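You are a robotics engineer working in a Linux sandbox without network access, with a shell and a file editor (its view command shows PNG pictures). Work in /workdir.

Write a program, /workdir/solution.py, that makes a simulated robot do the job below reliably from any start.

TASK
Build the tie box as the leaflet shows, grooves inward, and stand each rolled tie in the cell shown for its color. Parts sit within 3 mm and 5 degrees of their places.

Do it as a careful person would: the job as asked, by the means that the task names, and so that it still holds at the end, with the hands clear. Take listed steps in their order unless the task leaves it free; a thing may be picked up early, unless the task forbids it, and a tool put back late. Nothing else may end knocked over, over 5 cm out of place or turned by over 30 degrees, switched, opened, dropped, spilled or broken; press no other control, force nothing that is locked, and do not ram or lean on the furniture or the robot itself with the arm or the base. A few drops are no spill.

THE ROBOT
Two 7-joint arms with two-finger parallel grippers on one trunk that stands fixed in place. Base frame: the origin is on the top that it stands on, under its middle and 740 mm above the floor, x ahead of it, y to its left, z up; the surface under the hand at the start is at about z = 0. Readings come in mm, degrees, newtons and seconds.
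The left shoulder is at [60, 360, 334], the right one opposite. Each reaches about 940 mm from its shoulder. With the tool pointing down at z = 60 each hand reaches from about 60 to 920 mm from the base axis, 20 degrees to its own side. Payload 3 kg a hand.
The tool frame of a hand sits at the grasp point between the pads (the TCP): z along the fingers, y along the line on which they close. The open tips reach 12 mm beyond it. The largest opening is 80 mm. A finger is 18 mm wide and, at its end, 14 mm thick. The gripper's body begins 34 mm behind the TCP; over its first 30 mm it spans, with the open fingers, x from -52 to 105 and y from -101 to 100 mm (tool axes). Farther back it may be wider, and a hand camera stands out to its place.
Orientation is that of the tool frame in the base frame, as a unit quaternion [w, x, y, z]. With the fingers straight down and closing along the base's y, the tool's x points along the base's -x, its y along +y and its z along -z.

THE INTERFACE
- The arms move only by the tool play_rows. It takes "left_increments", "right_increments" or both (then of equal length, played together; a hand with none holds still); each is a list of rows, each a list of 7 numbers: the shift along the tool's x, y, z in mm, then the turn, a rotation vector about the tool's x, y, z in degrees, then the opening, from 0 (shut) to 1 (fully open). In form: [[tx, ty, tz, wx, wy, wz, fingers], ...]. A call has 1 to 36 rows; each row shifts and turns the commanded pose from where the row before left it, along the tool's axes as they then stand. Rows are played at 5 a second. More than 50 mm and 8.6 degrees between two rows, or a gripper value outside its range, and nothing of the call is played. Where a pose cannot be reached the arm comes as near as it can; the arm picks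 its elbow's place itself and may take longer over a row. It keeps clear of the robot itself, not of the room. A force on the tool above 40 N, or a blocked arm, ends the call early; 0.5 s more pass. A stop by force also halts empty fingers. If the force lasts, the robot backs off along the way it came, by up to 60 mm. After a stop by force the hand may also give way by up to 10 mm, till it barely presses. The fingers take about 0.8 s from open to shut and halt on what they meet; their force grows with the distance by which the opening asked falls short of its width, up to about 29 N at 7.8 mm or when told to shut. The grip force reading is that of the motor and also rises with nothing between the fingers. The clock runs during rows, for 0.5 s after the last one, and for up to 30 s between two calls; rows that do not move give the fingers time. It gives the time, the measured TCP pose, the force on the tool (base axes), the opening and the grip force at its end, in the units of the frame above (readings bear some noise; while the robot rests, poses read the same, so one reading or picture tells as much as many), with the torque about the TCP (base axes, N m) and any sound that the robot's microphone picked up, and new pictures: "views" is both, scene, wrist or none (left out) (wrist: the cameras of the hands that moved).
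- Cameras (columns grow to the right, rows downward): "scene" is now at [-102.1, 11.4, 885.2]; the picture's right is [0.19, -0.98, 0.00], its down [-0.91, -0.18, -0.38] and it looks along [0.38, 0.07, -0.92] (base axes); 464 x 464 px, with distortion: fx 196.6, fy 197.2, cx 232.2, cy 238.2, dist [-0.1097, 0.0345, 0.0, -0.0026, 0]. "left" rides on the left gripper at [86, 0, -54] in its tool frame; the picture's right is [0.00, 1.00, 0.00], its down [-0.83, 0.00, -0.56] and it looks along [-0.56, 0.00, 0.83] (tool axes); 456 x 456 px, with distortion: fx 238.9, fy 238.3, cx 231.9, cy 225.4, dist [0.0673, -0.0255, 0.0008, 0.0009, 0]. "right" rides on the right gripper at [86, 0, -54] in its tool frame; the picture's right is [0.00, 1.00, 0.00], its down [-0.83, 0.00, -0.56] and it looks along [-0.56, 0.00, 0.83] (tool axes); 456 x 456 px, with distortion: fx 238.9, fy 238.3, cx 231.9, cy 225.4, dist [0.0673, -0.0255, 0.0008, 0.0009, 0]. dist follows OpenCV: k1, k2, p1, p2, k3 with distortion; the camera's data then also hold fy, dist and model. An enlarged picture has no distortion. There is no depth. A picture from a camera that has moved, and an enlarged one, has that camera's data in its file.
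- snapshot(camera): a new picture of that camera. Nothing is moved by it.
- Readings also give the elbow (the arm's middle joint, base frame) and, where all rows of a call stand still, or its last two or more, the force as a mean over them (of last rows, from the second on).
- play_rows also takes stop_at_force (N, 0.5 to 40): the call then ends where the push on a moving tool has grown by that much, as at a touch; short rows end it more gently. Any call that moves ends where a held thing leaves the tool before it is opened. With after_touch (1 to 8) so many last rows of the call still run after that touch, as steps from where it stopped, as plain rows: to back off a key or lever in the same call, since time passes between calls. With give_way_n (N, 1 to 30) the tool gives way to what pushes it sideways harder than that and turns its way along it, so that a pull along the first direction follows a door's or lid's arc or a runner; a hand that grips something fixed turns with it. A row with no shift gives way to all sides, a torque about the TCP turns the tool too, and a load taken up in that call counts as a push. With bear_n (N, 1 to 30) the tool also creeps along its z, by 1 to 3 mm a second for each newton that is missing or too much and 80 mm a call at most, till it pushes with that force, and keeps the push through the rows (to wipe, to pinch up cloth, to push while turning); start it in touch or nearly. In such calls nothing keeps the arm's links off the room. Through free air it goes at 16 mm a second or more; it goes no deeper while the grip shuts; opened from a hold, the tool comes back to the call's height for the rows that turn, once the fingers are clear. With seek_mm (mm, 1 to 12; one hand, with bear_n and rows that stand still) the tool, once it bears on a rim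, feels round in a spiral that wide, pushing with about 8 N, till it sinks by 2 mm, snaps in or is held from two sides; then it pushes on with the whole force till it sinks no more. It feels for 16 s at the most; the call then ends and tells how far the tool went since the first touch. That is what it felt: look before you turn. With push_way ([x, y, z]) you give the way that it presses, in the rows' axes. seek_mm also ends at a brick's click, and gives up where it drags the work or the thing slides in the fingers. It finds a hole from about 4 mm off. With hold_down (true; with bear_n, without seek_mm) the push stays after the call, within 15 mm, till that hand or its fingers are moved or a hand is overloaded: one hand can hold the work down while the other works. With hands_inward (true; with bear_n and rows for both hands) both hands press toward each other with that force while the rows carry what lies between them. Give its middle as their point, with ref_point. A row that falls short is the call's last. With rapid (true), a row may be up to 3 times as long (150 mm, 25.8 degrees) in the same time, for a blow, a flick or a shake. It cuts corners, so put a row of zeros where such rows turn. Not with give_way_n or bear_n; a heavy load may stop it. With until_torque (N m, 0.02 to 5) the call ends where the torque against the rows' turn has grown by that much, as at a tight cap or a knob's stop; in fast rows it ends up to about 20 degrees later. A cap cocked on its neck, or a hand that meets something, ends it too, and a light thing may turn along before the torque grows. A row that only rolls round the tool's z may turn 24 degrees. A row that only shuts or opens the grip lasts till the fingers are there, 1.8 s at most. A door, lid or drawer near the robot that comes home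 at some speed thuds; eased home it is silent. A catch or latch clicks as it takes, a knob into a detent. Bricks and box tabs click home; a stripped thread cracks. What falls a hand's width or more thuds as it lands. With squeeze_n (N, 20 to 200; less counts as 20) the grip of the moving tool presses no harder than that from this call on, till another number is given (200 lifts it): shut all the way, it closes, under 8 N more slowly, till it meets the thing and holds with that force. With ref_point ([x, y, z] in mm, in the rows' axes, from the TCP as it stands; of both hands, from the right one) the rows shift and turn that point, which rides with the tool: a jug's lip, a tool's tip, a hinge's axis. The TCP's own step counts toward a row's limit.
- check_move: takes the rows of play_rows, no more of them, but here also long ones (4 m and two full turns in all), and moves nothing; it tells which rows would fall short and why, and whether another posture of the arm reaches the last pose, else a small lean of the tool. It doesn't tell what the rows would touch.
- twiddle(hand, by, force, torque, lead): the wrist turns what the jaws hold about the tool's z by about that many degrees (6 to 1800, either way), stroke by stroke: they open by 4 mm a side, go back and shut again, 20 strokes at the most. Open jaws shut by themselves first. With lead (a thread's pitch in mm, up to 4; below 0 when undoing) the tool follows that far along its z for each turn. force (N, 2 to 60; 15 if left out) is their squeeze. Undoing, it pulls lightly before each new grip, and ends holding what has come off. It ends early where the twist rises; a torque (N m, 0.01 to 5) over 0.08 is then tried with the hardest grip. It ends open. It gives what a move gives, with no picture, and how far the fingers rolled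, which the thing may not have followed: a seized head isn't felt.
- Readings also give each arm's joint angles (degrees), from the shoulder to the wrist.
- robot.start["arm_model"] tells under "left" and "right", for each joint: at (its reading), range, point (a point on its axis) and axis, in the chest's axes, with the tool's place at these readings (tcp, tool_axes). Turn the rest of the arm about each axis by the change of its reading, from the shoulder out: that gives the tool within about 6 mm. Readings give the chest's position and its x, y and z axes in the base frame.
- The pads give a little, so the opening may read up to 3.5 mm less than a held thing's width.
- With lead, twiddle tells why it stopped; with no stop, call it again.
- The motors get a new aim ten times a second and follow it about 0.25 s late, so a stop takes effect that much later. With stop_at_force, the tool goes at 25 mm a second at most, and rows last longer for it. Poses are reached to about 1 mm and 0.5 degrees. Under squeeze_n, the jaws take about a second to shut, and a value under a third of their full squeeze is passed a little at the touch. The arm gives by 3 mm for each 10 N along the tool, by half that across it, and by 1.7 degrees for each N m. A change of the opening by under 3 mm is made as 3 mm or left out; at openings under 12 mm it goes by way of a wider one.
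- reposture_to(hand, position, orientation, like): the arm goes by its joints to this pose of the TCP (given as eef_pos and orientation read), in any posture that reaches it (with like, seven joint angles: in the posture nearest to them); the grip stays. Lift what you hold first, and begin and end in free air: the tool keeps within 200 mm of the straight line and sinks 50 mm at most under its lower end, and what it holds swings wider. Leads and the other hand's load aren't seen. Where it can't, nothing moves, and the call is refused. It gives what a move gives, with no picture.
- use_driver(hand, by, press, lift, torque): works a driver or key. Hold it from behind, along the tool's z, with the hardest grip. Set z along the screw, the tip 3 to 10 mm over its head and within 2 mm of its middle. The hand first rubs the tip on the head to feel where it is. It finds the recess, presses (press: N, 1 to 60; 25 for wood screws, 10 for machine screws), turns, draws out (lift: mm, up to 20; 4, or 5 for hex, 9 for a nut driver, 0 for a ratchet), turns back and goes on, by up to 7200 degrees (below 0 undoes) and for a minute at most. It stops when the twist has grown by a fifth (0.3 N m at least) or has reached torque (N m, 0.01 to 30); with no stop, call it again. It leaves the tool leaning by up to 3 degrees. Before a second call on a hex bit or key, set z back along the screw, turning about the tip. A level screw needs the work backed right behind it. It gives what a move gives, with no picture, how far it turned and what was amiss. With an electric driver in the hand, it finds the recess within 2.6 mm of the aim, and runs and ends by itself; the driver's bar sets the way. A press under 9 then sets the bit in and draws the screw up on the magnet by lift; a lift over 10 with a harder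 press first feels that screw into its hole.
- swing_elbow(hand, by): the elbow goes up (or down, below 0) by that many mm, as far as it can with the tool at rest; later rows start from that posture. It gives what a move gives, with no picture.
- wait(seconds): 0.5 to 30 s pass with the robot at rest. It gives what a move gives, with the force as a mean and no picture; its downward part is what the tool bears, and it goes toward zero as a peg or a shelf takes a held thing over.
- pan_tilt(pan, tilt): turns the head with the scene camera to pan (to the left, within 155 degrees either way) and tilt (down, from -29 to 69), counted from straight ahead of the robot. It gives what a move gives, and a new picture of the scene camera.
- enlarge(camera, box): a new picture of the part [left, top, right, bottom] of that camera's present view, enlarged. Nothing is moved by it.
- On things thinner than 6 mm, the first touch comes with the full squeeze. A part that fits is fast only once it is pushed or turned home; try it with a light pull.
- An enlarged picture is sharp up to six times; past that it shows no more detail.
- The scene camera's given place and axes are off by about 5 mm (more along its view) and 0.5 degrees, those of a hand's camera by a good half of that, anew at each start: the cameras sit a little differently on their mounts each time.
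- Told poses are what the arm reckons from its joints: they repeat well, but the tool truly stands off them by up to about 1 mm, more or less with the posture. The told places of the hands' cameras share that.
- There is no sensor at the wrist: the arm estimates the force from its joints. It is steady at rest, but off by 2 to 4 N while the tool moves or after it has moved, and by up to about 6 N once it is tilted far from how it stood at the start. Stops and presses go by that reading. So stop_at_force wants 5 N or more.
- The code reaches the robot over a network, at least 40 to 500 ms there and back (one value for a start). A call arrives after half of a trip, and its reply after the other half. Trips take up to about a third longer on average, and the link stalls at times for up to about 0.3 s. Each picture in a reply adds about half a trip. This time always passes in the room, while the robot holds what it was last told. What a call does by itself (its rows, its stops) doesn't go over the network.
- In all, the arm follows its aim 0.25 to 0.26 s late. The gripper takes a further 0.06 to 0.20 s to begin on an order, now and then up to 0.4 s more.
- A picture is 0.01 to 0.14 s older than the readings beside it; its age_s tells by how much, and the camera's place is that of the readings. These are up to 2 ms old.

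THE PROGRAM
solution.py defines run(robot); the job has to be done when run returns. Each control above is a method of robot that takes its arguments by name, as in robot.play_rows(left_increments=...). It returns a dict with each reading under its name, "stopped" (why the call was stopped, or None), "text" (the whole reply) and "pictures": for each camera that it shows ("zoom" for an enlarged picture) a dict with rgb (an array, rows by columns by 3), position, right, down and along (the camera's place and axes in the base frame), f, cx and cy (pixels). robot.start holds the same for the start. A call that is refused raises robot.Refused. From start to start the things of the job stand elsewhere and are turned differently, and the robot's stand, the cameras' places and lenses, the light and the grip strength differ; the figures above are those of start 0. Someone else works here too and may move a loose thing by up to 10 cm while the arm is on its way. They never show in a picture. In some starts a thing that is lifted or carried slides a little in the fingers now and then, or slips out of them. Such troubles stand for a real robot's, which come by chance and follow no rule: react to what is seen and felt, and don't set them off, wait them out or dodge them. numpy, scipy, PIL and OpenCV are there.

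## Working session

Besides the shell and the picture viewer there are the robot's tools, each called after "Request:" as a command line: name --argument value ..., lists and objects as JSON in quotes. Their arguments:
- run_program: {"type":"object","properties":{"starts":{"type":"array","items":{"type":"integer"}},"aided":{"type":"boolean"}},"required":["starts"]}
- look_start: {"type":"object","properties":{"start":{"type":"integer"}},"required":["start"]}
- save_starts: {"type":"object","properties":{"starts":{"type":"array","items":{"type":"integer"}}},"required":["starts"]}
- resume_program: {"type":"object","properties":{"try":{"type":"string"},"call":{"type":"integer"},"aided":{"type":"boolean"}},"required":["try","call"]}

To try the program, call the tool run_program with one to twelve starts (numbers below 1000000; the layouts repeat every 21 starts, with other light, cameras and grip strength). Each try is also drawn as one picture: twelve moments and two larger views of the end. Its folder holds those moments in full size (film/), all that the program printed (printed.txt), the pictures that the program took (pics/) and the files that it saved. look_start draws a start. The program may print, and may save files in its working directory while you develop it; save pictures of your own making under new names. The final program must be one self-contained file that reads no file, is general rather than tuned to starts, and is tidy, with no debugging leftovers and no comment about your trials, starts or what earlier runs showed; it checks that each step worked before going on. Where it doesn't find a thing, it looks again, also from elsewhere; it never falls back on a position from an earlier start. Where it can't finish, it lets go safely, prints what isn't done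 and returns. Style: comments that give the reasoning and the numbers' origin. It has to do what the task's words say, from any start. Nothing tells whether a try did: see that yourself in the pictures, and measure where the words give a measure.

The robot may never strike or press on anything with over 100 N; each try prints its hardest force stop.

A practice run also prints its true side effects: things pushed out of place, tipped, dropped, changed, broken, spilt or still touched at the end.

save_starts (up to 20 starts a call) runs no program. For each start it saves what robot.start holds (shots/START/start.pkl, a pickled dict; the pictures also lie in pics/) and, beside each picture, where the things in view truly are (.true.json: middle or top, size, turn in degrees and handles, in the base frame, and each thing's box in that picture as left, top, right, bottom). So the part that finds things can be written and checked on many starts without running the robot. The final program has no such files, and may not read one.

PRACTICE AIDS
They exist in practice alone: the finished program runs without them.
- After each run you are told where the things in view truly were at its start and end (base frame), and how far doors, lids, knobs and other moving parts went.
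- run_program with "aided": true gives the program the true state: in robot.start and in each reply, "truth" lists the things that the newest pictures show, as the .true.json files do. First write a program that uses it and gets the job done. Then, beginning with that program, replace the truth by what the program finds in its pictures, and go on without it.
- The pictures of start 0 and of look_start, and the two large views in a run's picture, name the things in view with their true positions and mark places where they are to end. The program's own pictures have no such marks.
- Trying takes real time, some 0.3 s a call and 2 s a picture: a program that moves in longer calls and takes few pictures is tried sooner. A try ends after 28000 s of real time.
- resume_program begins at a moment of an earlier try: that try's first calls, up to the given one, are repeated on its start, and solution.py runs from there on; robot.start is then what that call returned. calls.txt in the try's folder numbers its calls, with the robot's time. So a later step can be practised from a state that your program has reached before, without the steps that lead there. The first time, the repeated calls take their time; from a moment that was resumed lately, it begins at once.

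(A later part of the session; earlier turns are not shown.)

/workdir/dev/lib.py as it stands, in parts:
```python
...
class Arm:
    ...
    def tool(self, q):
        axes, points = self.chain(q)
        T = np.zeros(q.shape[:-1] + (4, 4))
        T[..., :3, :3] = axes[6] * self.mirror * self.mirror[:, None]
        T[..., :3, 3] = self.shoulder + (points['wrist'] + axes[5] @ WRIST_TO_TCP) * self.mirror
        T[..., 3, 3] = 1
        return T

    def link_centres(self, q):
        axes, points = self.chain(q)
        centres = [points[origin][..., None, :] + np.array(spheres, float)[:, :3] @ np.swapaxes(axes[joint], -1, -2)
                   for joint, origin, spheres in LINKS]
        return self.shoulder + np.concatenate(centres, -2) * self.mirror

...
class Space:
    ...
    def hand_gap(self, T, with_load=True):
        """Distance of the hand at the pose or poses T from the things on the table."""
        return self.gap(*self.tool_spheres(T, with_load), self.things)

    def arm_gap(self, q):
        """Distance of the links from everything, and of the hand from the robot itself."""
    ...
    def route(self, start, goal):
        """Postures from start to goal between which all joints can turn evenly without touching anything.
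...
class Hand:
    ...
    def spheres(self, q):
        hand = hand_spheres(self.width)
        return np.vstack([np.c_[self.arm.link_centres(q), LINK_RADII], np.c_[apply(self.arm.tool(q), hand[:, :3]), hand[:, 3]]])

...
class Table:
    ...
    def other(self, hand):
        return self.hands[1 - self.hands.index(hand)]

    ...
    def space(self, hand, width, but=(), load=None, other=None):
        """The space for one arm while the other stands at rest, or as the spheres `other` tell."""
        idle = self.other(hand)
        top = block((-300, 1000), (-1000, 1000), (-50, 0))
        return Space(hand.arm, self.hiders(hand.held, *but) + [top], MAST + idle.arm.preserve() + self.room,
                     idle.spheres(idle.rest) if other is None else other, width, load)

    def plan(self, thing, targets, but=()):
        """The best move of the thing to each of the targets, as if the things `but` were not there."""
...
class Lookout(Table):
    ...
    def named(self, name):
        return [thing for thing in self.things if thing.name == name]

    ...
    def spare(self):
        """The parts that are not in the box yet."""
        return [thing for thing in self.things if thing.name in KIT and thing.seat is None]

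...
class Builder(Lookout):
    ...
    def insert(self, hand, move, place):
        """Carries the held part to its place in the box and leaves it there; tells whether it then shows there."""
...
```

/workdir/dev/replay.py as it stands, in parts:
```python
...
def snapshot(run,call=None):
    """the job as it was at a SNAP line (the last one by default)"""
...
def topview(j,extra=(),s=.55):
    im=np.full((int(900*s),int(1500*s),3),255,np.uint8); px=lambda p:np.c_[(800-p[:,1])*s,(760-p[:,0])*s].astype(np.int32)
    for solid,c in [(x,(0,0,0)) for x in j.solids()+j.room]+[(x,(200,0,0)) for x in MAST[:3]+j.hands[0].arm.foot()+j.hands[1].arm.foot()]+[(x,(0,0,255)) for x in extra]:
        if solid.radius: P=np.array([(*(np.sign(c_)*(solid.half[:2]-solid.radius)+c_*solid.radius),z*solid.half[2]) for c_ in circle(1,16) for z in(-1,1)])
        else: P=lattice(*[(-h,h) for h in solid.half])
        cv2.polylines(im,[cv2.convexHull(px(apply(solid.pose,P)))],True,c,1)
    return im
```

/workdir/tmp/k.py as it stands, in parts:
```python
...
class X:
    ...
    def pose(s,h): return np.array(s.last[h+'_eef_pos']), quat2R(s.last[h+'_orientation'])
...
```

```bash
cd /workdir && grep -nE '=====|FORCED|DROPPED|FALLEN|anyhow|MISSED|FLIPPED|handed|^down|shoved|LOWER|  ends|TROUBLE|Trouble|SLID|REFUSED|short by|SNAP' runs/022_start22/log.txt | cut -c1-200 | tail -70; cat dev/log.py
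```

```text
896:LOWER [-0.85 -0.85] 28.5 [-3.9  3.8  1.2] True
897:  ends [-8.42 -3.64 28.73 -8.51  1.28 28.48]
907:LOWER [ 0.85 -0.85] 28.2 [-2.   3.9  1.9] True
908:  ends [-7.66 -3.1  28.11 -7.72  1.23 28.16]
913:TROUBLE Traceback (most recent call last):
918:    raise Trouble(f'the {hand.held.name} does not go home')
919:<run_path>.Trouble: the cross divider does not go home
921:SNAP 533 free_hands
923:===== set down cross divider right [220. -80.] 119.99999999999999 tilt 0
935:down [0.13 0.71 0.47] [ 0.1 -0.7  1.3]
991:SNAP 572 advance
999:FALLEN? corner post [322.78  -6.06] 0.27 [330.79 -12.26] tilt 22
1007:  anyhow 0.78 2456 [1, 1, 1]
1008:FALLEN corner post 0.35 (array([331.96, -10.86,  55.24]), array([-0.  ,  0.33,  0.94]), np.float64(53.69418393660548))
1009:===== set aside corner post ('left', 31, array([ 0.  ,  0.  , 52.04]), array([-0.  , -0.17, -0.98]))
1022:===== set down corner post left [520. 460.] -120.00000000000001 tilt 0
1030:  load 1.00 388 [-3.11  0.2  -0.42  0.03  2.96 -0.  ] SLID
1033:down [-0.08 -0.31 -0.02] [-0.1 -1.8 -0.4]
1038:SNAP 613 advance
1039:===== set aside corner post ('left', 0, array([ 0.,  0., 51.]), array([ 0.,  0., -1.]))
1052:===== set down corner post left [ 360. -120.] 119.99999999999999 tilt 0
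1064:down [-0.02  0.23 -0.27] [-0.9  0.2 -0.2]
1069:SNAP 637 advance
1070:===== set aside corner post ('left', 0, array([ 0.,  0., 51.]), array([ 0.,  0., -1.]))
1082:===== set down corner post left [ 360. -120.] -59.99999999999999 tilt 0
1095:down [0.02 0.2  0.2 ] [ 0.9 -1.1  0.2]
1100:SNAP 661 advance
1101:===== set aside corner post ('left', 0, array([ 0.,  0., 51.]), array([ 0.,  0., -1.]))
1113:===== set down corner post left [ 360. -120.] 119.99999999999999 tilt 0
1126:down [ 0.14 -0.29  0.13] [ 0.5  0.4 -0.9]
1131:SNAP 685 advance
1132:===== set aside corner post ('left', 0, array([ 0.,  0., 51.]), array([ 0.,  0., -1.]))
1144:===== set down corner post left [ 360. -120.] -59.99999999999999 tilt 0
1157:down [ 0.8  -0.09  0.08] [ 0.4 -0.9 -0.5]
1162:SNAP 709 advance
1163:===== set aside corner post ('left', 0, array([ 0.,  0., 51.]), array([ 0.,  0., -1.]))
1175:===== set down corner post left [ 360. -120.] -30.00000000000003 tilt 0
1183:down [0.44 0.22 0.2 ] [ 1.2 -1.  -1.3]
1188:SNAP 728 advance
1189:===== set aside corner post ('left', 0, array([ 0.,  0., 51.]), array([ 0.,  0., -1.]))
1201:TROUBLE Traceback (most recent call last):
1206:    raise Trouble(f'the {self.name} arm was stopped: {self.stopped}')
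1207:<run_path>.Trouble: the left arm was stopped: stopped in row 3 (left hand): the held thing left the tool; the commanded pose is now the measured one
1209:SNAP 737 free_hands
1210:DROPPED corner post [ 360.5 -119.   105.4]
1228:FALLEN? corner post [ 360.47 -119.04] 0.77 [377.82 -96.58] tilt 89
1236:  anyhow 0.95 2152 [0, 0, 0]
1237:FALLEN corner post 0.86 (array([378.44, -96.03,  12.  ]), array([-1., -0., -0.]), np.float64(28.37783243648563))
1270:TROUBLE Traceback (most recent call last):
1275:    raise Trouble('cannot find the box')
1276:<run_path>.Trouble: cannot find the box
1278:SNAP 793 free_hands
1311:TROUBLE Traceback (most recent call last):
1316:    raise Trouble('cannot find the box')
1317:<run_path>.Trouble: cannot find the box
1319:SNAP 827 free_hands
1352:TROUBLE Traceback (most recent call last):
1357:    raise Trouble('cannot find the box')
1358:<run_path>.Trouble: cannot find the box
1360:SNAP 861 free_hands
1393:TROUBLE Traceback (most recent call last):
1398:    raise Trouble('cannot find the box')
1399:<run_path>.Trouble: cannot find the box
1401:SNAP 895 free_hands
1434:TROUBLE Traceback (most recent call last):
1439:    raise Trouble('cannot find the box')
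1440:<run_path>.Trouble: cannot find the box
1450:    raise Trouble('a step keeps failing')
1451:<run_path>.Trouble: a step keeps failing
1453:SNAP 929 free_hands


import pickle, time, traceback
np.set_printoptions(precision=2, suppress=True, linewidth=220)
LOG = open('log.txt', 'w')
def log(*a):
    print(*a, file=LOG, flush=True)
class Spy:
    def __init__(self, robot):
        self._r, self.start, self.Refused, self.n, self.pic = robot, robot.start, robot.Refused, 0, 0
    def __getattr__(self, name):
        f = getattr(self._r, name)
        def call(**k):
            self.n += 1
            try:
                r = f(**k)
            except self._r.Refused as e:
                log(f'#{self.n} {name} REFUSED', str(e)[:200], np.array(k.get('like', 0))); raise
            if name == 'reposture_to':
                q = np.array(r[k['hand'] + '_joint angles'])
                log(f'#{self.n} t{r["t"]:.0f} rep {k["hand"][0]}', np.array(k['position']).round(), q.round(), 'OFF %.1f' % np.abs(q - k['like']).max() if np.abs(q - k['like']).max() > 2 else '', r['stopped'] or '')
            elif name == 'play_rows':
                h = 'left' if 'left_increments' in k else 'right'; rows = np.array(k[h + '_increments'])
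                log(f'#{self.n} t{r["t"]:.0f} rows {h[0]} {len(rows)}', np.array(r[h + '_eef_pos']), 'F', np.array(r[h + '_wrist_force']), 'w', r[h + '_width'], 
                    *[l[:160] for l in r['text'].split('\n') if not re.match(r'[\w ,]+: [\[\d-]', l) and l.strip() and 'as was asked' not in l][:3], 'STOP' * bool(r['stopped']))
            elif name == 'wait':
                pass
            elif name == 'enlarge':
                log(f'#{self.n} pic', k['camera'], k['box'])
            return r
        return call

_shoot=Lookout.shoot
STATES=open('states.pkl','wb')
def _sh(self,hand=None,points=None):
    p=_shoot(self,hand,points)
    pickle.dump(dict(call=self.robot.n,hand=hand and hand.name,pose=p.pose,told=p.told,spheres=p.spheres,screens=[(s.pose,s.half,s.radius,m) for s,m in p.screens],
        things=[(t.name,t.pose,t.place,t.seat) for t in self.things],hands=[(h.pose,h.q,h.width,h.held and h.held.name,h.in_hand) for h in self.hands],gripped=[h.gripped for h in self.hands]),STATES); STATES.flush()
    return p
Lookout.shoot=_sh
_cal=calibrate
def calibrate(camera,pictures,base,*a):
    r,v=_cal(camera,pictures,base,*a); n=len(v)*6
    log('CAL',camera.name,v[0],'base',base.pose[:3,3],round(yaw_of(base.pose),2),'px',np.median(np.abs(r.fun[:-n])).round(3),len(r.fun),'own',np.abs(v[2:]).max(0))

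# ---- snapshots of the whole state, for resuming
import io, zlib, base64
SHAPES={'post':POST,'base':BASE,'rack':RACK,'leaflet':LEAFLET,'can':CAN,**BOARDS,**TIES}
SNAPS=open('snaps.pkl','wb')
class _P(pickle.Pickler):
    def persistent_id(s,o):
        if isinstance(o,Spy): return ('robot',)
        if isinstance(o,Shape): return next((('shape',k) for k,v in SHAPES.items() if v is o),None)
        if isinstance(o,np.ndarray) and o.ndim==3 and o.shape[0]>400: return ('img',o.shape)
        if isinstance(o,type) and o.__name__ in globals() and globals()[o.__name__] is o: return ('class',o.__name__)
    def reducer_override(s,o):
        if type(o).__name__ in ('Thing','Hand','Arm','Camera','Picture','Solid'): return (object.__new__,(type(o),),o.__dict__)
        return NotImplemented
def snap(job,what):
    b=io.BytesIO(); _P(b,4).dump((job.__dict__,)); pickle.dump((job.robot.n,what,zlib.compress(b.getvalue())),SNAPS); SNAPS.flush(); log('SNAP',job.robot.n,what)
def unsnap(blob,robot):
    class U(pickle.Unpickler):
        def persistent_load(s,p):
            return robot if p[0]=='robot' else SHAPES[p[1]] if p[0]=='shape' else globals()[p[1]] if p[0]=='class' else np.zeros(p[1],np.float32)
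    job=Job.__new__(Job); job.__dict__.update(U(io.BytesIO(zlib.decompress(blob))).load()[0]); return job
def _wrap(name):
    f=getattr(Job,name)
    def g(self,*a):
        snap(self,name); return f(self,*a)
    setattr(Job,name,g)
_wrap('advance'); _wrap('free_hands')
```

```bash
cd /workdir && sed -n '770,1000p' runs/022_start22/log.txt | cut -c1-190 | grep -v ' rep \| pic ' | head -150
```

```text
  load 0.96 1008 [-0.01  0.42  0.01  0.03 -1.76  0.16] 
  box 0.83 4628 [-0.27 -0.27  0.33  0.02 -0.15  0.01] z 0.33 tilt 0.15
#477 t603 rows r 4 [327.7 166.4 113.9] F [-0.6  0.8  1.8] w 5.0 right joints allow a turn about the tool's z of: [70.0, -320.0] 
  hover [ 0.75  0.61 -0.08]
#478 t604 rows r 4 [326.6 165.9 114.2] F [-0.5  1.5  1.4] w 5.0 right joints allow a turn about the tool's z of: [70.0, -320.0] 
  hover [-0.29 -0.47 -0.07]
#479 t606 rows r 4 [326.5 166.6 114. ] F [-0.3  2.7  1.5] w 5.0 right joints allow a turn about the tool's z of: [70.0, -320.0] 
  load 0.96 996 [-0.    0.44  0.    0.01 -1.68  0.14] 
  box 0.76 4356 [ 0.09  0.13 -0.2   0.03 -0.02 -0.  ] z 0.13 tilt 0.18
  hover [-0.77  0.2  -0.15]
#481 t607 rows r 4 [326.9 166.3 114.2] F [-0.2  2.5  2.7] w 5.0 right joints allow a turn about the tool's z of: [70.0, -320.0] 
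  load 0.96 1004 [-0.    0.44 -0.    0.   -1.51  0.14] 
  box 0.77 4416 [ 0.13  0.04 -0.02  0.02  0.   -0.01] z 0.11 tilt 0.18
#483 t608 rows r 1 [326.8 166.7 107.1] F [0.3 2.8 3. ] w 5.0 right joints allow a turn about the tool's z of: [70.0, -320.0] 
  load 0.95 980 [ 0.    0.44 -0.    0.   -1.15  0.14] 
  box 0.77 4528 [-0.23 -0.23  0.28 -0.02  0.01 -0.  ] z 0.39 tilt 0.17
PECK cross divider [71.  0.  0.] (0, 0) [-0.3  -0.18  2.79] [-0.03 -0.11 -4.81] IN [0.3 2.8 3. ]
#485 t610 rows r 4 [328.3 165.6 105.6] F [0.9 2.2 1.4] w 5.0 right joints allow a turn about the tool's z of: [70.0, -320.0] 
  hover [ 1.03  0.42 -0.03]
#486 t611 rows r 4 [327.8 166.3 105.1] F [-0.5  1.6  1.6] w 5.0 right joints allow a turn about the tool's z of: [70.0, -320.0] 
  hover [ 0.14  0.59 -0.14]
#487 t612 rows r 4 [327.7 165.8 105.8] F [-0.2  0.9  1.3] w 5.0 right joints allow a turn about the tool's z of: [70.0, -320.0] 
  load 0.96 992 [ 0.    0.42 -0.    0.   -0.89  0.15] 
  box 0.81 4848 [ 0.16  0.21 -0.23  0.02 -0.01  0.02] z 0.16 tilt 0.19
#489 t614 rows r 1 [326.1 166.5 103.3] F [-0.3  0.6  3.8] w 5.0 right joints allow a turn about the tool's z of: [70.0, -320.0] 
  load 0.96 1008 [ 0.    0.42 -0.    0.    0.09  0.16] 
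  box 0.77 4712 [ 0.14 -0.13  0.09  0.03  0.01 -0.03] z 0.25 tilt 0.20
PECK cross divider [-71.  -0.  -0.] (0, 0) [0.02 0.18 3.37] [-0.61 -0.35 -1.84] BLOCKED [-0.3  0.6  3.8]
#491 t616 rows r 1 [328.4 165.4 106.7] F [-1.6  0.   0.4] w 5.0 right joints allow a turn about the tool's z of: [70.0, -320.0] 
  load 0.97 1020 [ 0.    0.44 -0.    0.01 -0.31  0.15] 
  box 0.80 4804 [-0.32  0.18  0.22 -0.01  0.02  0.  ] z 0.47 tilt 0.17
#493 t618 rows r 4 [327.8 165.8 105.5] F [-0.1  2.2  2.7] w 5.0 right joints allow a turn about the tool's z of: [70.0, -320.0] 
  hover [ 0.25 -0.4  -0.18]
#494 t619 rows r 4 [328.2 166.  105.7] F [-1.8  1.4  2.9] w 5.0 right joints allow a turn about the tool's z of: [70.0, -320.0] 
  load 0.97 1012 [ 0.    0.42 -0.01 -0.01  0.01  0.16] 
  box 0.80 4848 [ 0.04  0.2   0.   -0.01  0.01  0.01] z 0.47 tilt 0.16
#496 t620 rows r 1 [326.4 167.2 104.2] F [-2.   3.1  5.9] w 5.0 right joints allow a turn about the tool's z of: [70.0, -320.0] 
  load 0.97 1004 [-0.    0.43 -0.    0.    0.11  0.16] 
  box 0.78 4872 [-0.15 -0.35 -0.27 -0.01  0.   -0.01] z 0.19 tilt 0.16
PECK cross divider [-71.  -0.  -0.] (0, 0) [0.27 0.07 3.26] [ 0.05  0.44 -2.74] IN [-2.   3.1  5.9]
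#498 t623 rows r 9 [326.1 166.8  71.5] F [0.  3.  5.1] w 5.0 right joints allow a turn about the tool's z of: [70.0, -320.0] STOP
  load 0.67 652 [ 0.    0.49 -0.01 -0.04  1.54  0.18] 
  box 0.55 3204 [ 0.07 -1.18  0.22  0.02  0.14 -0.1 ] z 0.41 tilt 0.08
LOWER [0. 0.] 12.9 [0.  3.  5.1] True
  ends [ 0.41 -0.07 16.73  0.31  0.31 11.3 ]
#500 t624 rows r 1 [323.7 167.6  77.6] F [-0.2  2.6  2.1] w 5.0 right joints allow a turn about the tool's z of: [70.0, -320.0] 
  load 1.00 1224 [ 3.03  0.51 -3.14 -0.03 17.23  0.19] SLID
  box 0.63 3804 [ 0.11 -0.14  0.13 -0.06 -0.14  0.08] z 0.54 tilt 0.15
#502 t626 rows r 9 [325.5 167.8  71.5] F [-1.2  1.8  2.6] w 5.0 right joints allow a turn about the tool's z of: [70.0, -330.0] STOP
  load 0.62 756 [-0.    0.51  0.01 -0.04  1.76  0.22] 
  box 0.58 2884 [-0.04  0.29 -0.42  0.11  0.27  0.21] z 0.12 tilt 0.18
LOWER [0.7 0. ] 16.7 [-1.2  1.8  2.6] True
  ends [-2.14  1.05 19.14 -2.18  0.57 15.78]
#504 t627 rows r 1 [327.6 165.1  76.6] F [-1.8  1.   1.9] w 5.0 right joints allow a turn about the tool's z of: [70.0, -330.0] 
  load 0.61 840 [-0.    0.52  0.01 -0.04  3.94  0.22] 
  box 0.63 3260 [ 0.4   0.12  0.23  0.09 -0.06 -0.08] z 0.35 tilt 0.23
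#506 t629 rows r 7 [327.2 166.   70.2] F [-2.   1.3  3. ] w 5.0 right joints allow a turn about the tool's z of: [70.0, -330.0] STOP
  load 0.62 724 [-0.    0.54  0.01 -0.03  0.67  0.19] 
  box 0.62 3128 [-0.18 -0.07 -0.07 -0.03  0.14  0.11] z 0.28 tilt 0.28
LOWER [0.  0.7] 15.3 [-2.   1.3  3. ] True
  ends [ 2.98  0.31 10.17  2.8   0.22 17.23]
#508 t630 rows r 1 [326.1 166.2  76.1] F [-0.9  0.5  0.8] w 5.0 right joints allow a turn about the tool's z of: [70.0, -330.0] 
  load 0.68 772 [10.24  0.58  8.03 -0.05  8.51  0.22] SLID
  box 0.61 3140 [ 0.12  0.04 -0.1   0.06 -0.06 -0.02] z 0.17 tilt 0.29
#510 t632 rows r 8 [334.1 162.4  70.1] F [-2.8  2.2  2.3] w 5.0 right joints allow a turn about the tool's z of: [70.0, -330.0] STOP
  load 0.67 740 [ 0.    0.52  0.   -0.01  0.73  0.22] 
  box 0.65 2884 [-0.1  -0.41  0.02 -0.17 -0.11 -0.07] z 0.19 tilt 0.08
LOWER [-0.7  0. ] 8.1 [-2.8  2.2  2.3] True
  ends [-1.54 -0.15  7.18 -1.55 -0.37  8.31]
#512 t633 rows r 1 [335.8 162.   75.4] F [-4.1  0.4  0.9] w 5.0 right joints allow a turn about the tool's z of: [70.0, -330.0] 
  load 0.66 740 [-0.    0.53  0.   -0.03  0.77  0.22] 
  box 0.65 2868 [ 0.11  0.24  0.06  0.01  0.01 -0.11] z 0.25 tilt 0.09
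#514 t636 rows r 7 [335.6 161.5  69.3] F [-5.6  2.8  1.8] w 5.0 right joints allow a turn about the tool's z of: [70.0, -330.0] STOP
  load 0.67 732 [-0.    0.53 -0.   -0.01  0.73  0.21] 
  box 0.65 2896 [-0.09 -0.07 -0.07  0.05 -0.21 -0.11] z 0.18 tilt 0.22
LOWER [-0.  -0.7] 7.4 [-5.6  2.8  1.8] True
  ends [-0.65 -0.65  8.01 -0.66 -0.15  7.18]
#516 t636 rows r 1 [336.9 160.7  74.6] F [-3.4  3.2  0.9] w 5.0 right joints allow a turn about the tool's z of: [70.0, -330.0] 
  load 0.66 876 [ 4.5   0.55 -3.64 -0.03  8.16  0.22] SLID
  box 0.66 2948 [ 0.25  0.51 -0.34  0.04  0.12 -0.07] z -0.16 tilt 0.18
#518 t638 rows r 8 [342.5 159.6  72.6] F [-2.2  2.4  0.5] w 5.0 right joints allow a turn about the tool's z of: [60.0, -330.0] STOP
  load 0.65 800 [-0.    0.53  0.01  0.01  0.08  0.21] 
  box 0.32 1408 [-1.15 -0.61  0.77 -0.19 -0.16 -0.69] z 0.61 tilt 0.21
  box 0.66 2868 [-1.16  5.15  0.36  0.03  0.08 -1.24] z 0.22 tilt 0.20
LOWER [0.85 0.85] 13.9 [-2.2  2.4  0.5] True
  ends [-4.57 -1.66 14.65 -4.59  0.95 13.77]
#520 t640 rows r 1 [346.3 157.2  78.6] F [-3.2  4.1 -1. ] w 5.0 right joints allow a turn about the tool's z of: [60.0, -330.0] 
  load 0.99 1616 [ 1.95  0.49 -3.2  -0.    8.37  0.25] SLID
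  box 0.68 2984 [-0.25  2.76  0.13  0.01  0.03 -0.86] z 0.36 tilt 0.22
#522 t642 rows r 8 [349.7 155.1  78.6] F [-3.7  1.8  2.1] w 5.0 right joints allow a turn about the tool's z of: [50.0, -330.0] STOP
  load 0.99 1532 [-0.01  0.48 -0.01  0.04  0.18  0.23] 
  box 0.38 1580 [-0.87 -0.61 -0.02 -0.17 -0.09 -1.24] z 0.34 tilt 0.05
  box 0.66 2772 [-0.83  7.59 -0.27 -0.02 -0.02 -1.69] z 0.12 tilt 0.19
LOWER [-0.85  0.85] 22.7 [-3.7  1.8  2.1] True
  ends [-10.49  -3.21  22.86 -10.55   0.97  22.62]
#524 t643 rows r 1 [359.  150.7  84. ] F [-3.5  1.3 -0.4] w 5.0 right joints allow a turn about the tool's z of: [50.0, -330.0] 
  load 0.99 1524 [-0.    0.47 -0.02  0.04  0.3   0.24] 
  box 0.63 2736 [-1.51  7.96 -0.24  0.01  0.12 -1.52] z -0.10 tilt 0.26
#526 t645 rows r 8 [365.7 146.3  84.5] F [-3.9  3.8  1.2] w 5.0 right joints allow a turn about the tool's z of: [50.0, -330.0] STOP
  load 0.99 1576 [-0.01  0.47 -0.01  0.06  0.36  0.23] 
  box 0.33 1448 [-0.85  0.05  0.86 -0.22 -0.32 -0.9 ] z 0.77 tilt 0.15
  box 0.64 2788 [-0.82  6.41  0.36  0.02 -0.02 -1.67] z 0.29 tilt 0.26
LOWER [-0.85 -0.85] 28.5 [-3.9  3.8  1.2] True
  ends [-8.42 -3.64 28.73 -8.51  1.28 28.48]
#528 t647 rows r 1 [372.  139.9  90.3] F [-3.9  5.   0.3] w 5.0 right joints allow a turn about the tool's z of: [50.0, -340.0] 
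  load 0.99 1564 [ 0.    0.49  0.02 -0.01  0.66  0.26] 
  box 0.62 2784 [ 0.14  6.61  0.11 -0.27 -0.04 -2.1 ] z 0.42 tilt 0.14
#530 t649 rows r 8 [379.6 134.5  84.3] F [-2.   3.9  1.9] w 5.0 right joints allow a turn about the tool's z of: [50.0, -340.0] STOP
  load 0.99 1512 [-0.01  0.48 -0.01  0.02  0.7   0.24] 
  box 0.27 1156 [-0.56 -1.3   0.17  0.07 -0.23 -1.13] z 0.59 tilt 0.11
  box 0.64 2780 [-0.5   8.05 -0.27  0.26  0.05 -1.99] z 0.14 tilt 0.25
LOWER [ 0.85 -0.85] 28.2 [-2.   3.9  1.9] True
  ends [-7.66 -3.1  28.11 -7.72  1.23 28.16]
#532 t651 rows r 1 [386.3 127.5  89.6] F [-0.7  2.5  1.5] w 5.0 right joints allow a turn about the tool's z of: [50.0, -340.0] 
  load 0.99 1548 [-0.01  0.49 -0.03 -0.01  0.83  0.26] 
  box 0.60 2632 [ 0.36  5.41  0.13 -0.11 -0.   -1.73] z 0.28 tilt 0.19
TROUBLE Traceback (most recent call last):
  File "solution.py", line 1965, in insert
    self.lower(hand, seat)
    ~~~~~~~~~~^^^^^^^^^^^^
  File "solution.py", line 1950, in lower
    raise Trouble(f'the {hand.held.name} does not go home')
<run_path>.Trouble: the cross divider does not go home

SNAP 533 free_hands
#536 t657 rows r 4 [387.3 126.3 164.9] F [-1.5  1.2 -0.3] w 5.0 right joints allow a turn about the tool's z of: [50.0, -320.0] 
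===== set down cross divider right [220. -80.] 119.99999999999999 tilt 0
  load 0.99 1652 [ 0.01  0.4  -0.01  0.34 -0.03  0.08] 
#546 t681 rows r 3 [195.6 -36.5  51.3] F [0.  0.3 0.9] w 5.0 right joints allow a turn about the tool's z of: [240.0, -80.0] 
#547 t684 rows r 11 [195.8 -36.5  38.4] F [ 0.1 -0.7  1.3] w 5.0 right joints allow a turn about the tool's z of: [240.0, -80.0] STOP
down [0.13 0.71 0.47] [ 0.1 -0.7  1.3]
#548 t685 rows r 2 [195.8 -36.5  38.3] F [-0.4  0.   0.2] w 13.0 right joints allow a turn about the tool's z of: [240.0, -80.0] 
#549 t686 rows r 4 [195.  -36.9 101.2] F [0.  2.5 1.5] w 13.0 right joints allow a turn about the tool's z of: [210.0, -110.0] 
  locate cross divider 0.79 True [223.5  -85.73] [-7.03  0.23 -0.1 ]
  box 0.64 4128 [ 0.96  0.53 -0.4  -0.1  -0.09  0.3 ] z -0.12 tilt 0.09
  box 0.63 4088 [ 0.93  0.47 -0.48 -0.11 -0.09  0.28] z -0.20 tilt 0.10
  box 0.72 4124 [-2.84  2.61 -0.02  0.03  0.04  0.41] z -0.02 tilt 0.05
  seat corner post 0.33 False [-0.49 -0.02  0.   -0.    0.   -2.25]
  seat corner post 0.71 True [-0.75  0.25 -0.   -0.01 -0.    0.6 ]
  seat corner post 0.84 True [ 0.66  0.21 -0.   -0.    0.    0.01]
  seat corner post 0.26 False [-0.38 -0.12 -0.    0.    0.   -0.13]
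  seat long wall 0.46 False [ 0.49 -0.59  0.    0.    0.    0.  ]
  seat long wall 0.98 True [-0.29 -0.09 -0.    0.01 -0.    0.22]
  seat short wall 0.99 True [ 0.09  0.35 -0.    0.    0.    0.45]
  seat short wall 1.00 True [-0.84 -0.85 -0.    0.01 -0.    0.57]
  seat long divider 1.00 True [-0.13  0.26  0.    0.    0.   -0.21]
  seat cross divider 0.99 True [-0.49 -0.31  0.   -0.   -0.    0.48]
  box 0.72 4912 [-0.27 -0.14 -0.08  0.    0.08  0.04] z -0.08 tilt 0.08
  seat corner post 0.33 False [-0.49 -0.02  0.   -0.    0.   -2.25]
  seat corner post 0.99 True [-0.5   0.41 -0.   -0.   -0.01  0.1 ]
```

```bash
cd /workdir && grep -nE '=====|FORCED|DROPPED|FALLEN|anyhow|MISSED|FLIPPED|handed|^down|shoved|TROUBLE|Trouble|SLID|REFUSED|short by|SNAP' runs/022_start35/log.txt | cut -c1-220 | tail -75; echo; grep -nE 'TROUBLE|Trouble|passed its|above 40' runs/022_start27/log.txt | cut -c1-250
```

```text
873:===== cross divider right 21 lean 0 [15.  0. 37.] [35.5  0. ]
886:TROUBLE Traceback (most recent call last):
891:    raise Trouble(f'the {self.name} arm was stopped: {self.stopped}')
892:<run_path>.Trouble: the right arm was stopped: stopped in row 4 (right hand): the held thing left the tool; the commanded pose is now the measured one
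894:SNAP 526 free_hands
895:DROPPED cross divider [ 430.5 -174.5   96.9]
903:FALLEN? cross divider [ 417.53 -182.16] 0.47 [ 420.91 -181.3 ] tilt 178
910:  anyhow 0.92 2680 
911:FALLEN cross divider 0.47 (array([ 418.56, -181.7 ,   23.  ]), array([-0., -0.,  1.]), np.float64(-149.3901902164338))
926:SNAP 550 advance
927:===== cross divider right 21 lean 0 [15.  0. 37.] [35.5  0. ]
992:SNAP 584 advance
993:===== cross divider left 81 lean 30 [29.  0. 40.] [-35.5   0. ]
1115:SNAP 642 advance
1144:===== green tie left 36 lean 30 [ 0.  0. 69.] [-71.   35.5]
1156:TROUBLE Traceback (most recent call last):
1161:    raise Trouble(f'the {self.name} arm was stopped: {self.stopped}')
1162:<run_path>.Trouble: the left arm was stopped: stopped in row 3 (left hand): the held thing left the tool; the commanded pose is now the measured one
1164:SNAP 657 free_hands
1165:DROPPED green tie [ 105.8 -108.   124.1]
1191:SNAP 671 advance
1206:===== green tie left 36 lean 30 [ 0.  0. 69.] [-71.   35.5]
1240:SNAP 698 advance
1241:===== purple tie left 23 lean 10 [ 0.    0.   67.04] [ 0.  35.5]
1255:TROUBLE Traceback (most recent call last):
1260:    raise Trouble(f'the {self.name} arm was stopped: {self.stopped}')
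1261:<run_path>.Trouble: the left arm was stopped: stopped in row 3 (left hand): the held thing left the tool; the commanded pose is now the measured one
1263:SNAP 709 free_hands
1264:DROPPED purple tie [ 207.5 -171.1  122. ]
1290:SNAP 724 advance
1291:===== purple tie left 23 lean 10 [ 0.    0.   67.04] [ 0.  35.5]
1325:SNAP 749 advance
1326:===== white tie left 15 lean 0 [ 0.  0. 66.] [71.  35.5]
1358:SNAP 772 advance
1359:===== red tie right 22 lean 20 [ 0.    0.   68.05] [-71.  -35.5]
1393:SNAP 798 advance
1394:===== blue tie left 72 lean 30 [ 0.  0. 69.] [  0.  -35.5]
1399:#804 reposture_to REFUSED it found no way there; nothing moved [ 31.73   7.83  84.51  53.09 -14.75 111.18  24.49]
1403:#808 reposture_to REFUSED it found no way there; nothing moved [ 31.73   7.83  84.51  53.09 -14.75 111.18  24.49]
1404:TROUBLE Traceback (most recent call last):
1409:    raise Trouble(f'the {self.name} arm cannot go there: {refusal}') from None
1410:<run_path>.Trouble: the left arm cannot go there: it found no way there; nothing moved
1412:SNAP 808 free_hands
1432:SNAP 814 advance
1433:===== blue tie left 72 lean 30 [ 0.  0. 69.] [  0.  -35.5]
1435:TROUBLE Traceback (most recent call last):
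1440:    raise Trouble('no free way for the arm')
1441:<run_path>.Trouble: no free way for the arm
1443:SNAP 815 free_hands
1462:SNAP 820 advance
1463:===== blue tie left 72 lean 30 [ 0.  0. 69.] [  0.  -35.5]
1465:TROUBLE Traceback (most recent call last):
1470:    raise Trouble('no free way for the arm')
1471:<run_path>.Trouble: no free way for the arm
1473:SNAP 821 free_hands
1492:SNAP 826 advance
1493:===== blue tie left 72 lean 30 [ 0.  0. 69.] [  0.  -35.5]
1495:TROUBLE Traceback (most recent call last):
1500:    raise Trouble('no free way for the arm')
1501:<run_path>.Trouble: no free way for the arm
1503:SNAP 827 free_hands
1522:SNAP 832 advance
1523:===== blue tie left 72 lean 30 [ 0.  0. 69.] [  0.  -35.5]
1525:TROUBLE Traceback (most recent call last):
1530:    raise Trouble('no free way for the arm')
1531:<run_path>.Trouble: no free way for the arm
1533:SNAP 833 free_hands
1552:SNAP 838 advance
1553:===== blue tie left 72 lean 30 [ 0.  0. 69.] [  0.  -35.5]
1555:TROUBLE Traceback (most recent call last):
1560:    raise Trouble('no free way for the arm')
1561:<run_path>.Trouble: no free way for the arm
1571:    raise Trouble('a step keeps failing')
1572:<run_path>.Trouble: a step keeps failing
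1574:SNAP 839 free_hands

1018:#576 t876 rows l 9 [362.1 328.1  86.9] F [ 0.2  1.2 -1.5] w 51.4 left joints allow a turn about the tool's z of: [230.0, -100.0] stopped in row 9 (left hand): the force on the tool passed its limit at 40 N (the readings are from after the stop);
```

```bash
cd /workdir && sed -n '1393,1445p' runs/022_start35/log.txt | cut -c1-230; echo; sed -n '1000,1030p' runs/022_start27/log.txt | cut -c1-330; grep -nE 'DROPPED' runs/022_start*/log.txt runs/020_start*/log.txt | cut -c1-150
```

```text
SNAP 798 advance
===== blue tie left 72 lean 30 [ 0.  0. 69.] [  0.  -35.5]
#799 t1066 rows l 2 [-87.  765.  425.5] F [-0.2 -0.2  1.8] w 66.2 left joints allow a turn about the tool's z of: [220.0, -120.0] 
#800 t1069 rep r [486. -56. 355.] [ 31.  -6.   0. 123.  14.  63.  40.]  
#801 t1071 rep r [ 423. -392.  454.] [ -5. -36.  -0. 135.  -0.  80.   0.]  
#803 t1081 rep l [578. 344. 571.] [-41.  -6.  44.  89.  -8.  96.  12.] OFF 3.7 
#804 reposture_to REFUSED it found no way there; nothing moved [ 31.73   7.83  84.51  53.09 -14.75 111.18  24.49]
#805 t1082 rep l [524. 107. 611.] [-26.  -4.  56.  80.  -9.  99.  15.] OFF 2.8 
#806 t1084 rep l [367. -71. 656.] [-10.   1.  69.  71. -11. 103.  18.] OFF 5.1 
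#807 t1086 rep l [ 156. -149.  706.] [ 14.   4.  72.  62. -12. 107.  21.]  
#808 reposture_to REFUSED it found no way there; nothing moved [ 31.73   7.83  84.51  53.09 -14.75 111.18  24.49]
TROUBLE Traceback (most recent call last):
  File "solution.py", line 613, in reposture
    self.reposture(part, depth + 1)
    ~~~~~~~~~~~~~~^^^^^^^^^^^^^^^^^
  File "solution.py", line 612, in reposture
    raise Trouble(f'the {self.name} arm cannot go there: {refusal}') from None
<run_path>.Trouble: the left arm cannot go there: it found no way there; nothing moved

SNAP 808 free_hands
#811 t1092 rep l [307. -95. 454.] [ 20.  -5.  44. 104.  -8.  87.   3.] OFF 7.5 
#812 t1094 rep l [340. 130. 234.] [ 40. -12.   2. 146.  -6.  67. -14.]  
#814 pic left [90, 0, 413, 323]
  box 0.87 5096 [-0.95 -0.14  0.16 -0.06  0.04 -0.04] z 0.16 tilt 0.07
  seat corner post 0.93 True [ 0.39 -0.94  0.   -0.    0.   -2.93]
  seat corner post 0.88 True [-0.39  0.01 -0.   -0.   -0.   -0.07]
  seat corner post 0.81 True [ 0.31  0.19 -0.    0.    0.    0.26]
  seat corner post 0.89 True [-0.86 -0.62 -0.    0.    0.   -0.27]
  seat long wall 0.99 True [ 1.31 -1.42 -0.    0.01 -0.    0.09]
  seat long wall 0.97 True [-1.08 -0.33 -0.    0.01  0.    0.04]
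  seat short wall 1.00 True [-0.11  0.54  0.   -0.    0.    0.11]
  seat short wall 0.71 True [ 0.43  0.04 -0.   -0.    0.    0.04]
  seat long divider 1.00 True [-1.37 -0.57  0.   -0.   -0.    0.12]
  seat cross divider 0.99 True [-0.08 -1.3   0.   -0.   -0.   -0.12]
  seat cross divider 1.00 True [-0.4   1.42 -0.   -0.    0.    0.06]
  seat green tie 1.01 True [-0.5 -0.5  0.   0.   0.  -0. ]
  seat purple tie 0.93 True [-0.5  0.5 -0.  -0.   0.   0. ]
  seat white tie 0.97 True [-1.   0.5  0.  -0.   0.   0. ]
  seat red tie 1.11 True [-0.  0.  0. -0.  0. -0.]
SNAP 814 advance
===== blue tie left 72 lean 30 [ 0.  0. 69.] [  0.  -35.5]
#815 t1100 rows l 2 [339.1 129.4 233.7] F [ 1.3 -0.1  0.2] w 66.2 left joints allow a turn about the tool's z of: [200.0, -130.0] 
TROUBLE Traceback (most recent call last):
  File "solution.py", line 1388, in go
    for posture in self.space(hand, hand.width, (), load, idle.spheres(idle.q)).route(hand.q, q):
                   ~~~~~~~~~~~~~~~~~~~~~~~~~~~~~~~~~~~~~~~~~~~~~~~~~~~~~~~~~~~~~~~~~~^^^^^^^^^^^
  File "solution.py", line 428, in route
    raise Trouble('no free way for the arm')
<run_path>.Trouble: no free way for the arm

SNAP 815 free_hands
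#818 t1118 rep l [339. 131. 234.] [ 40. -12.   2. 146.  -6.  67. -14.]  
#820 pic left [91, 0, 414, 323]

#561 t850 rows l 2 [385.2 284.6 233.7] F [-1.6  1.1 -0.8] w 65.6 left joints allow a turn about the tool's z of: [300.0, -100.0] 
#562 t852 rep l [  65. -124.  124.] [ 46.  19.  36. 132.  22.  47.  50.]  
#564 pic left [0, 0, 456, 456]
  locate green tie 0.62 True [  66. -124.] [ 1.  -0.5  0. ]
#565 pic left [123, 181, 337, 395]
  locate green tie 0.65 True [  66. -124.] [0. 0. 0.]
#566 t856 rows l 1 [  66.1 -124.1  124.4] F [-2.   1.4  0.1] w 65.6 left joints allow a turn about the tool's z of: [310.0, -70.0] 
#567 t859 rows l 3 [  66.2 -124.1   68.5] F [-1.8  1.9 -0.1] w 65.6 left joints allow a turn about the tool's z of: [310.0, -80.0] 
#568 t861 rows l 2 [  66.2 -124.1   68.7] F [-1.6  2.2 -0.1] w 51.6 left joints allow a turn about the tool's z of: [310.0, -80.0] 
gripped 51.6 [-0.34 -0.04  0.15 -0.05  0.06  0.11] [-1.6  2.2 -0.1]
#569 t862 rows l 3 [  65.8 -123.9  124.5] F [ 0.1  0.8 -1.2] w 51.6 left joints allow a turn about the tool's z of: [310.0, -70.0] 
#570 t864 rep l [279. -18. 183.] [ 27.   8.  23. 133.  25.  66.  46.]  
#571 t867 rep l [362. 328. 179.] [ -6. -14.   2. 158.  24.  60.  28.]  
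#573 pic left [0, 0, 456, 456]
  box 0.91 4780 [-0.21  0.31  0.08 -0.08 -0.01 -0.01] z 0.08 tilt 0.08
#574 t872 rows l 5 [362.9 327.9 141.2] F [-2.1  1.  -1. ] w 51.4 left joints allow a turn about the tool's z of: [230.0, -90.0] 
#575 pic left [0, 0, 456, 456]
  box 0.90 4936 [-0.04  0.09  0.23 -0.04  0.04 -0.03] z 0.31 tilt 0.12
#576 t876 rows l 9 [362.1 328.1  86.9] F [ 0.2  1.2 -1.5] w 51.4 left joints allow a turn about the tool's z of: [230.0, -100.0] stopped in row 9 (left hand): the force on the tool passed its limit at 40 N (the readings are from after the stop); the commanded pose is now the measured one STOP
#577 pic left [0, 0, 456, 456]
  box 0.86 4628 [-0.39 -0.01 -0.01 -0.08  0.05 -0.02] z 0.31 tilt 0.21
LOWER [0. 0.] -0.1 [ 0.2  1.2 -1.5] True
  ends [-0.54  0.28 -0.11 -0.54  0.31 -0.04]
#578 t879 rows l 2 [362.1 328.2  87. ] F [ 0.2  1.2 -1. ] w 58.4 left joints allow a turn about the tool's z of: [230.0, -100.0] 
#579 t881 rows l 5 [362.4 328.1 179. ] F [-1.5 -0.2  0. ] w 58.4 left joints allow a turn about the tool's z of: [240.0, -90.0] 
#580 pic left [0, 0, 456, 456]
  box 0.91 5032 [ 0.6  -0.26  0.14  0.11 -0.07  0.05] z 0.44 tilt 0.09
  seat green tie 0.92 True [-0.5 -1.   0.  -0.  -0.  -0. ]
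SNAP 580 advance
===== purple tie right 13 lean 0 [ 0.  0. 66.] [ 0.  35.5]
#581 t886 rows r 2 [ 423.5 -391.8  453.8] F [-1.7  0.6  0.9] w 66.0 right joints allow a turn about the tool's z of: [180.0, -270.0] 
runs/022_start22/log.txt:1210:DROPPED corner post [ 360.5 -119.   105.4]
runs/022_start35/log.txt:571:DROPPED long divider [255.3 554.2 108.2]
runs/022_start35/log.txt:895:DROPPED cross divider [ 430.5 -174.5   96.9]
runs/022_start35/log.txt:1165:DROPPED green tie [ 105.8 -108.   124.1]
runs/022_start35/log.txt:1264:DROPPED purple tie [ 207.5 -171.1  122. ]
runs/020_start22/log.txt:700:DROPPED short wall [281.2 438.6 113.9]
runs/020_start27/log.txt:239:DROPPED corner post [240.7 293.5 122.9]
runs/020_start32/log.txt:209:DROPPED corner post [158.6 184.9 158.9]
runs/020_start35/log.txt:613:DROPPED long divider [255.2 554.5 108.1]
```

```bash
cd /workdir && cat dev/replay.py tmp/v.py tmp/ed.py dev/drop.py dev/drill.py dev/mkresume.py; ls runs | wc -l; du -sh runs; df -h . | tail -1
```

```text
import sys,glob,pickle,builtins; sys.path.insert(0,'/workdir/dev')
builtins.log=print
from util import *; from truth import *; from draw import *
SH={'corner post':POST,'base':BASE,'rack':RACK,'leaflet':LEAFLET,'spray can':CAN,**BOARDS,**{c+' tie':s for c,s in TIES.items()}}
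class R: pass
class Run:
    def __init__(s,run):
        s.dir=f'/workdir/runs/{run}'; s.st={}; f=open(s.dir+'/states.pkl','rb')
        fs=sorted(glob.glob(s.dir+'/pics/*zoom.png'),key=lambda f:int(f.split('/')[-1].split('_')[0]))
        for fn in fs:
            try: d=pickle.load(f)
            except EOFError: break
            d['file']=fn; s.st[d['call']]=d
        s.start=start(0)
    def at(s,call):
        d=s.st[call]; r=R(); r.start=s.start; j=Job(r); p=Picture(load(d['file'])); p.pose=d['pose']; p.told=d['told']; p.spheres=d['spheres']
        p.screens=[(Solid(a,b,c),m) for a,b,c,m in d['screens']]
        for n,T,place,seat in d['things']:
            t=Thing(n,SH[n],T); t.place,t.seat=place,seat; j.things.append(t)
            if n in('base','rack','leaflet'): setattr(j,n,t)
        hand=None
        for h,(T,q,w,held,ih) in zip(j.hands,d['hands']):
            h.pose,h.q,h.width,h.in_hand=T,q,w,ih
            if held: h.held=Thing(held,SH[held],T@ih)
            if h.name==d['hand']: hand=h
        for h,g in zip(j.hands,d.get('gripped',[])): h.gripped=g
        return j,hand,p
def show(j,h,p,scale=2):
    ts=[j.base]+j.seated()
    if h and h.held: h.held.pose=h.pose@h.in_hand; ts.append(h.held)
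    return draw(p,ts,scale)
import io,zlib
def snapshot(run,call=None):
    """the job as it was at a SNAP line (the last one by default)"""
    f=open(f'/workdir/runs/{run}/snaps.pkl','rb')
    while True:
        try: n,what,blob=pickle.load(f)
        except EOFError: break
        if n==call: break
    S={'post':POST,'base':BASE,'rack':RACK,'leaflet':LEAFLET,'can':CAN,**BOARDS,**TIES}
    class U(pickle.Unpickler):
        def persistent_load(s,p): return None if p[0]=='robot' else S[p[1]] if p[0]=='shape' else globals()[p[1]] if p[0]=='class' else np.zeros(p[1],np.float32)
    j=Job.__new__(Job); j.__dict__.update(U(io.BytesIO(zlib.decompress(blob))).load()[0]); return j
def topview(j,extra=(),s=.55):
    im=np.full((int(900*s),int(1500*s),3),255,np.uint8); px=lambda p:np.c_[(800-p[:,1])*s,(760-p[:,0])*s].astype(np.int32)
    for solid,c in [(x,(0,0,0)) for x in j.solids()+j.room]+[(x,(200,0,0)) for x in MAST[:3]+j.hands[0].arm.foot()+j.hands[1].arm.foot()]+[(x,(0,0,255)) for x in extra]:
        if solid.radius: P=np.array([(*(np.sign(c_)*(solid.half[:2]-solid.radius)+c_*solid.radius),z*solid.half[2]) for c_ in circle(1,16) for z in(-1,1)])
        else: P=lattice(*[(-h,h) for h in solid.half])
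        cv2.polylines(im,[cv2.convexHull(px(apply(solid.pose,P)))],True,c,1)
    return im
import sys; sys.path.insert(0,'dev')
from replay import *
r=Run(sys.argv[1]); cols=int(sys.argv[2]); sc=float(sys.argv[3])
grid([show(*r.at(int(c)),scale=sc) for c in sys.argv[4:]],cols)
def sub(f,a,b,n=1):
    f='/workdir/src/'+{'a':'a_head','b':'b_arm','c':'c_hand','d':'d_things','e':'e_vision','f':'f_plan','g':'g_look','h':'h_build'}.get(f,f)+'.py'
    s=open(f).read(); assert s.count(a)>=1,(f,a); assert n!=1 or s.count(a)==1,('many',f,a); open(f,'w').write(s.replace(a,b))

# ---- practice only: lets parts fall on purpose, to exercise the recovery
RNG=np.random.default_rng(0); CHANCE=0; DROPPED=set()
def fall(hand,way):
    way=way/norm(way)*RNG.uniform(10,32); d=hand.aim[:3,:3].T@way
    rows=[[*map(float,d),0,0,0,o] for o in (0,0,(hand.span+12)/80)]+[[*map(float,d/3),0,0,0,(hand.span+12)/80]]+[[0]*6+[(hand.span+12)/80]]*2
    hand.read(hand.robot.play_rows(**{hand.name+'_increments':rows}))
    hand.read(hand.robot.play_rows(**{hand.name+'_increments':[[0]*7]*3})); hand.aim=hand.pose; hand.posture=None; hand.fuse=None
    log('FORCED DROP',hand.held.name,hand.pose[:3,3],way)
    raise Trouble('forced drop')
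_rep=Hand.reposture
def _reposture(self,q,depth=0):
    if self.held and getattr(self,'fuse',None) is not None and not depth:
        a,b=self.pose[:3,3],self.arm.tool(q)[:3,3]; d=norm((b-a)[:2])
        if d>self.fuse:
            part=self.q+(q-self.q)*self.fuse/d
            if self.fuse>5: _rep(self,part)
            fall(self,(b-a)*(1,1,0))
        self.fuse-=d
    _rep(self,q,depth)
Hand.reposture=_reposture
_ins=Builder.insert
def _insert(self,hand,move,place):
    hand.fuse=None; key=(hand.held.name,len(self.seated()))
    if key not in DROPPED and RNG.random()<CHANCE:
        DROPPED.add(key)
        hand.fuse=RNG.uniform(0,.9)*norm((hand.pose-move.place[1])[:2,3])
    try: _ins(self,hand,move,place)
    finally: hand.fuse=None
Builder.insert=_insert
def seed(robot):
    global RNG
    RNG=np.random.default_rng(int(abs(np.sum(robot.start['right_eef_pos'])*10+robot.start['pictures']['scene']['f']*1000)))

def drill(job,names):
    """drops each of these parts on its way and stands it up again"""
    def restore():
        job.search_table()
        astray=[t for t in job.spare() if t.fallen or job.base.solids[0].distance(np.r_[t.spot,9])<10]
        if astray: job.clear_away(astray[0])
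        return bool(astray)
    def restore_all():
        for _ in range(8):
            snap(job,'drill')
            if not job.persist(restore,job.free_hands,job.follow_leads,job.inspect): return True
    for name in names:
        if not restore_all(): return log('GAVE UP')
        parts=[t for t in job.spare() if t.name==name or name=='tie' and t.shape.round]; RNG.shuffle(parts)
        for t in parts:
            m=job.plan(t,[t.pose])[0]
            if m.hand and job.take(t,m): break
        else: continue
        ways=job.ways_to_rest(m.hand,t.shape,m.grip,STANDING)
        ways.sort(key=lambda w:-norm((w[2]-m.hand.pose)[:2,3])+5*w[0])
        m.hand.fuse=RNG.uniform(.1,.8)*norm((ways[0][2]-m.hand.pose)[:2,3])
        try:
            job.travel(m.hand,ways[0][1]); m.hand.fuse=None; job.set_down(m.hand)
        except Trouble: job.free_hands()
    restore_all(); job.park()
def run(robot):
    seed(robot); job=Job(Spy(robot))
    try:
        job.prepare(); drill(job,NAMES[RNG.integers(len(NAMES))])
    except Exception as e:
        log(traceback.format_exc()); print('FAILED',repr(e))
NAMES=[['corner post','short wall','tie','cross divider'],['long wall','tie','corner post','long divider'],['tie','cross divider','corner post','long wall']]
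import sys,pickle,base64
run,call=sys.argv[1],int(sys.argv[2]); body=sys.argv[3] if len(sys.argv)>3 else None
f=open(f'/workdir/runs/{run}/snaps.pkl','rb')
while True:
    n,what,blob=pickle.load(f)
    if n==call: break
body=body or ('job.free_hands(); job.follow_leads(); job.inspect(); ' if what=='free_hands' else '')+'job.build()'
open('/workdir/dev/resume.py','w').write(f'''
BLOB={base64.b85encode(blob)!r}
def run(robot):
    robot=Spy(robot); robot.n={call}; job=unsnap(base64.b85decode(BLOB),robot)
    try:
        {body}
    except Exception as e:
        log(traceback.format_exc()); print('FAILED',repr(e))
''')
print(what,len(blob))
73
1.9G	runs
/dev/vda        252G  3.4G   78G   5% /
```

```bash
cd /workdir && cat > tmp/s35.py <<'E'
import sys,time; sys.path.insert(0,'dev')
from replay import *
j=snapshot('022_start35',814)
for t in j.spare(): print(t.name,t.spot)
t=j.named('blue tie')[0]
m=j.plan(t,[j.base.pose@CELLS[4]])[0]
print(m.cost,m.hand.name,m.pick[0],m.pick[1][:3,3],m.place[0])
h=m.hand; idle=j.other(h)
sp=j.space(h,h.width,(),None,idle.spheres(idle.q))
print('gap',sp.arm_gap(m.pick[0][None]),sp.hand_gap(m.pick[1]))
cv2.imwrite('tmp/m.png',topview(j))
q=np.array([31.73,7.83,84.51,53.09,-14.75,111.18,24.49]); h.arm.refused=np.zeros((0,7))
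print(h.arm.tool(q), sp.arm_gap(q[None])); print(h.arm.link_centres(q).round())
t0=time.time(); print(np.array(sp.route(h.q,m.pick[0])),time.time()-t0)
E
OMP_NUM_THREADS=1 python tmp/s35.py
```

```text
blue tie [ -26.5 -114.5]
yellow tie [243. -16.]
72.27252348503553 left [ 45.75  43.06  60.34 114.92 -35.02  79.45  22.  ] [ -26.5 -114.5  124. ] [ 34.84 -12.32   3.93 155.51   4.74  66.68   4.  ]
gap [18.95] 38.41421930886463
[[  -0.11    0.99   -0.01  -48.75]
 [   0.96    0.11   -0.26 -123.73]
 [  -0.26   -0.04   -0.96  759.01]
 [   0.      0.      0.      1.  ]] [20.74]
[[  94.  415.  334.]
 [  60.  360.  334.]
 [  26.  305.  334.]
 [  76.  386.  264.]
 [  44.  335.  264.]
 [  69.  355.  408.]
 [  76.  350.  473.]
 [  83.  346.  532.]
 [  75.  310.  591.]
 [ 109.  239.  639.]
 [  11.  288.  653.]
 [  63.  251.  708.]
 [  60.  223.  773.]
 [  43.  178.  808.]
 [ -15.  150.  837.]
 [ -57.  117.  867.]
 [ -78.   77.  899.]
 [ -84.   32.  932.]
 [ -15.   10.  937.]
 [ -34.  -34.  933.]
 [ -46.  -57. 1005.]
 [ -47.  -69.  959.]
 [ -47.  -81.  915.]]Traceback (most recent call last):
  File "/workdir/tmp/s35.py", line 14, in <module>
    t0=time.time(); print(np.array(sp.route(h.q,m.pick[0])),time.time()-t0)
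                                   ~~~~~~~~^^^^^^^^^^^^^^^
  File "/workdir/dev/lib.py", line 428, in route
    raise Trouble('no free way for the arm')
lib.Trouble: no free way for the arm
```

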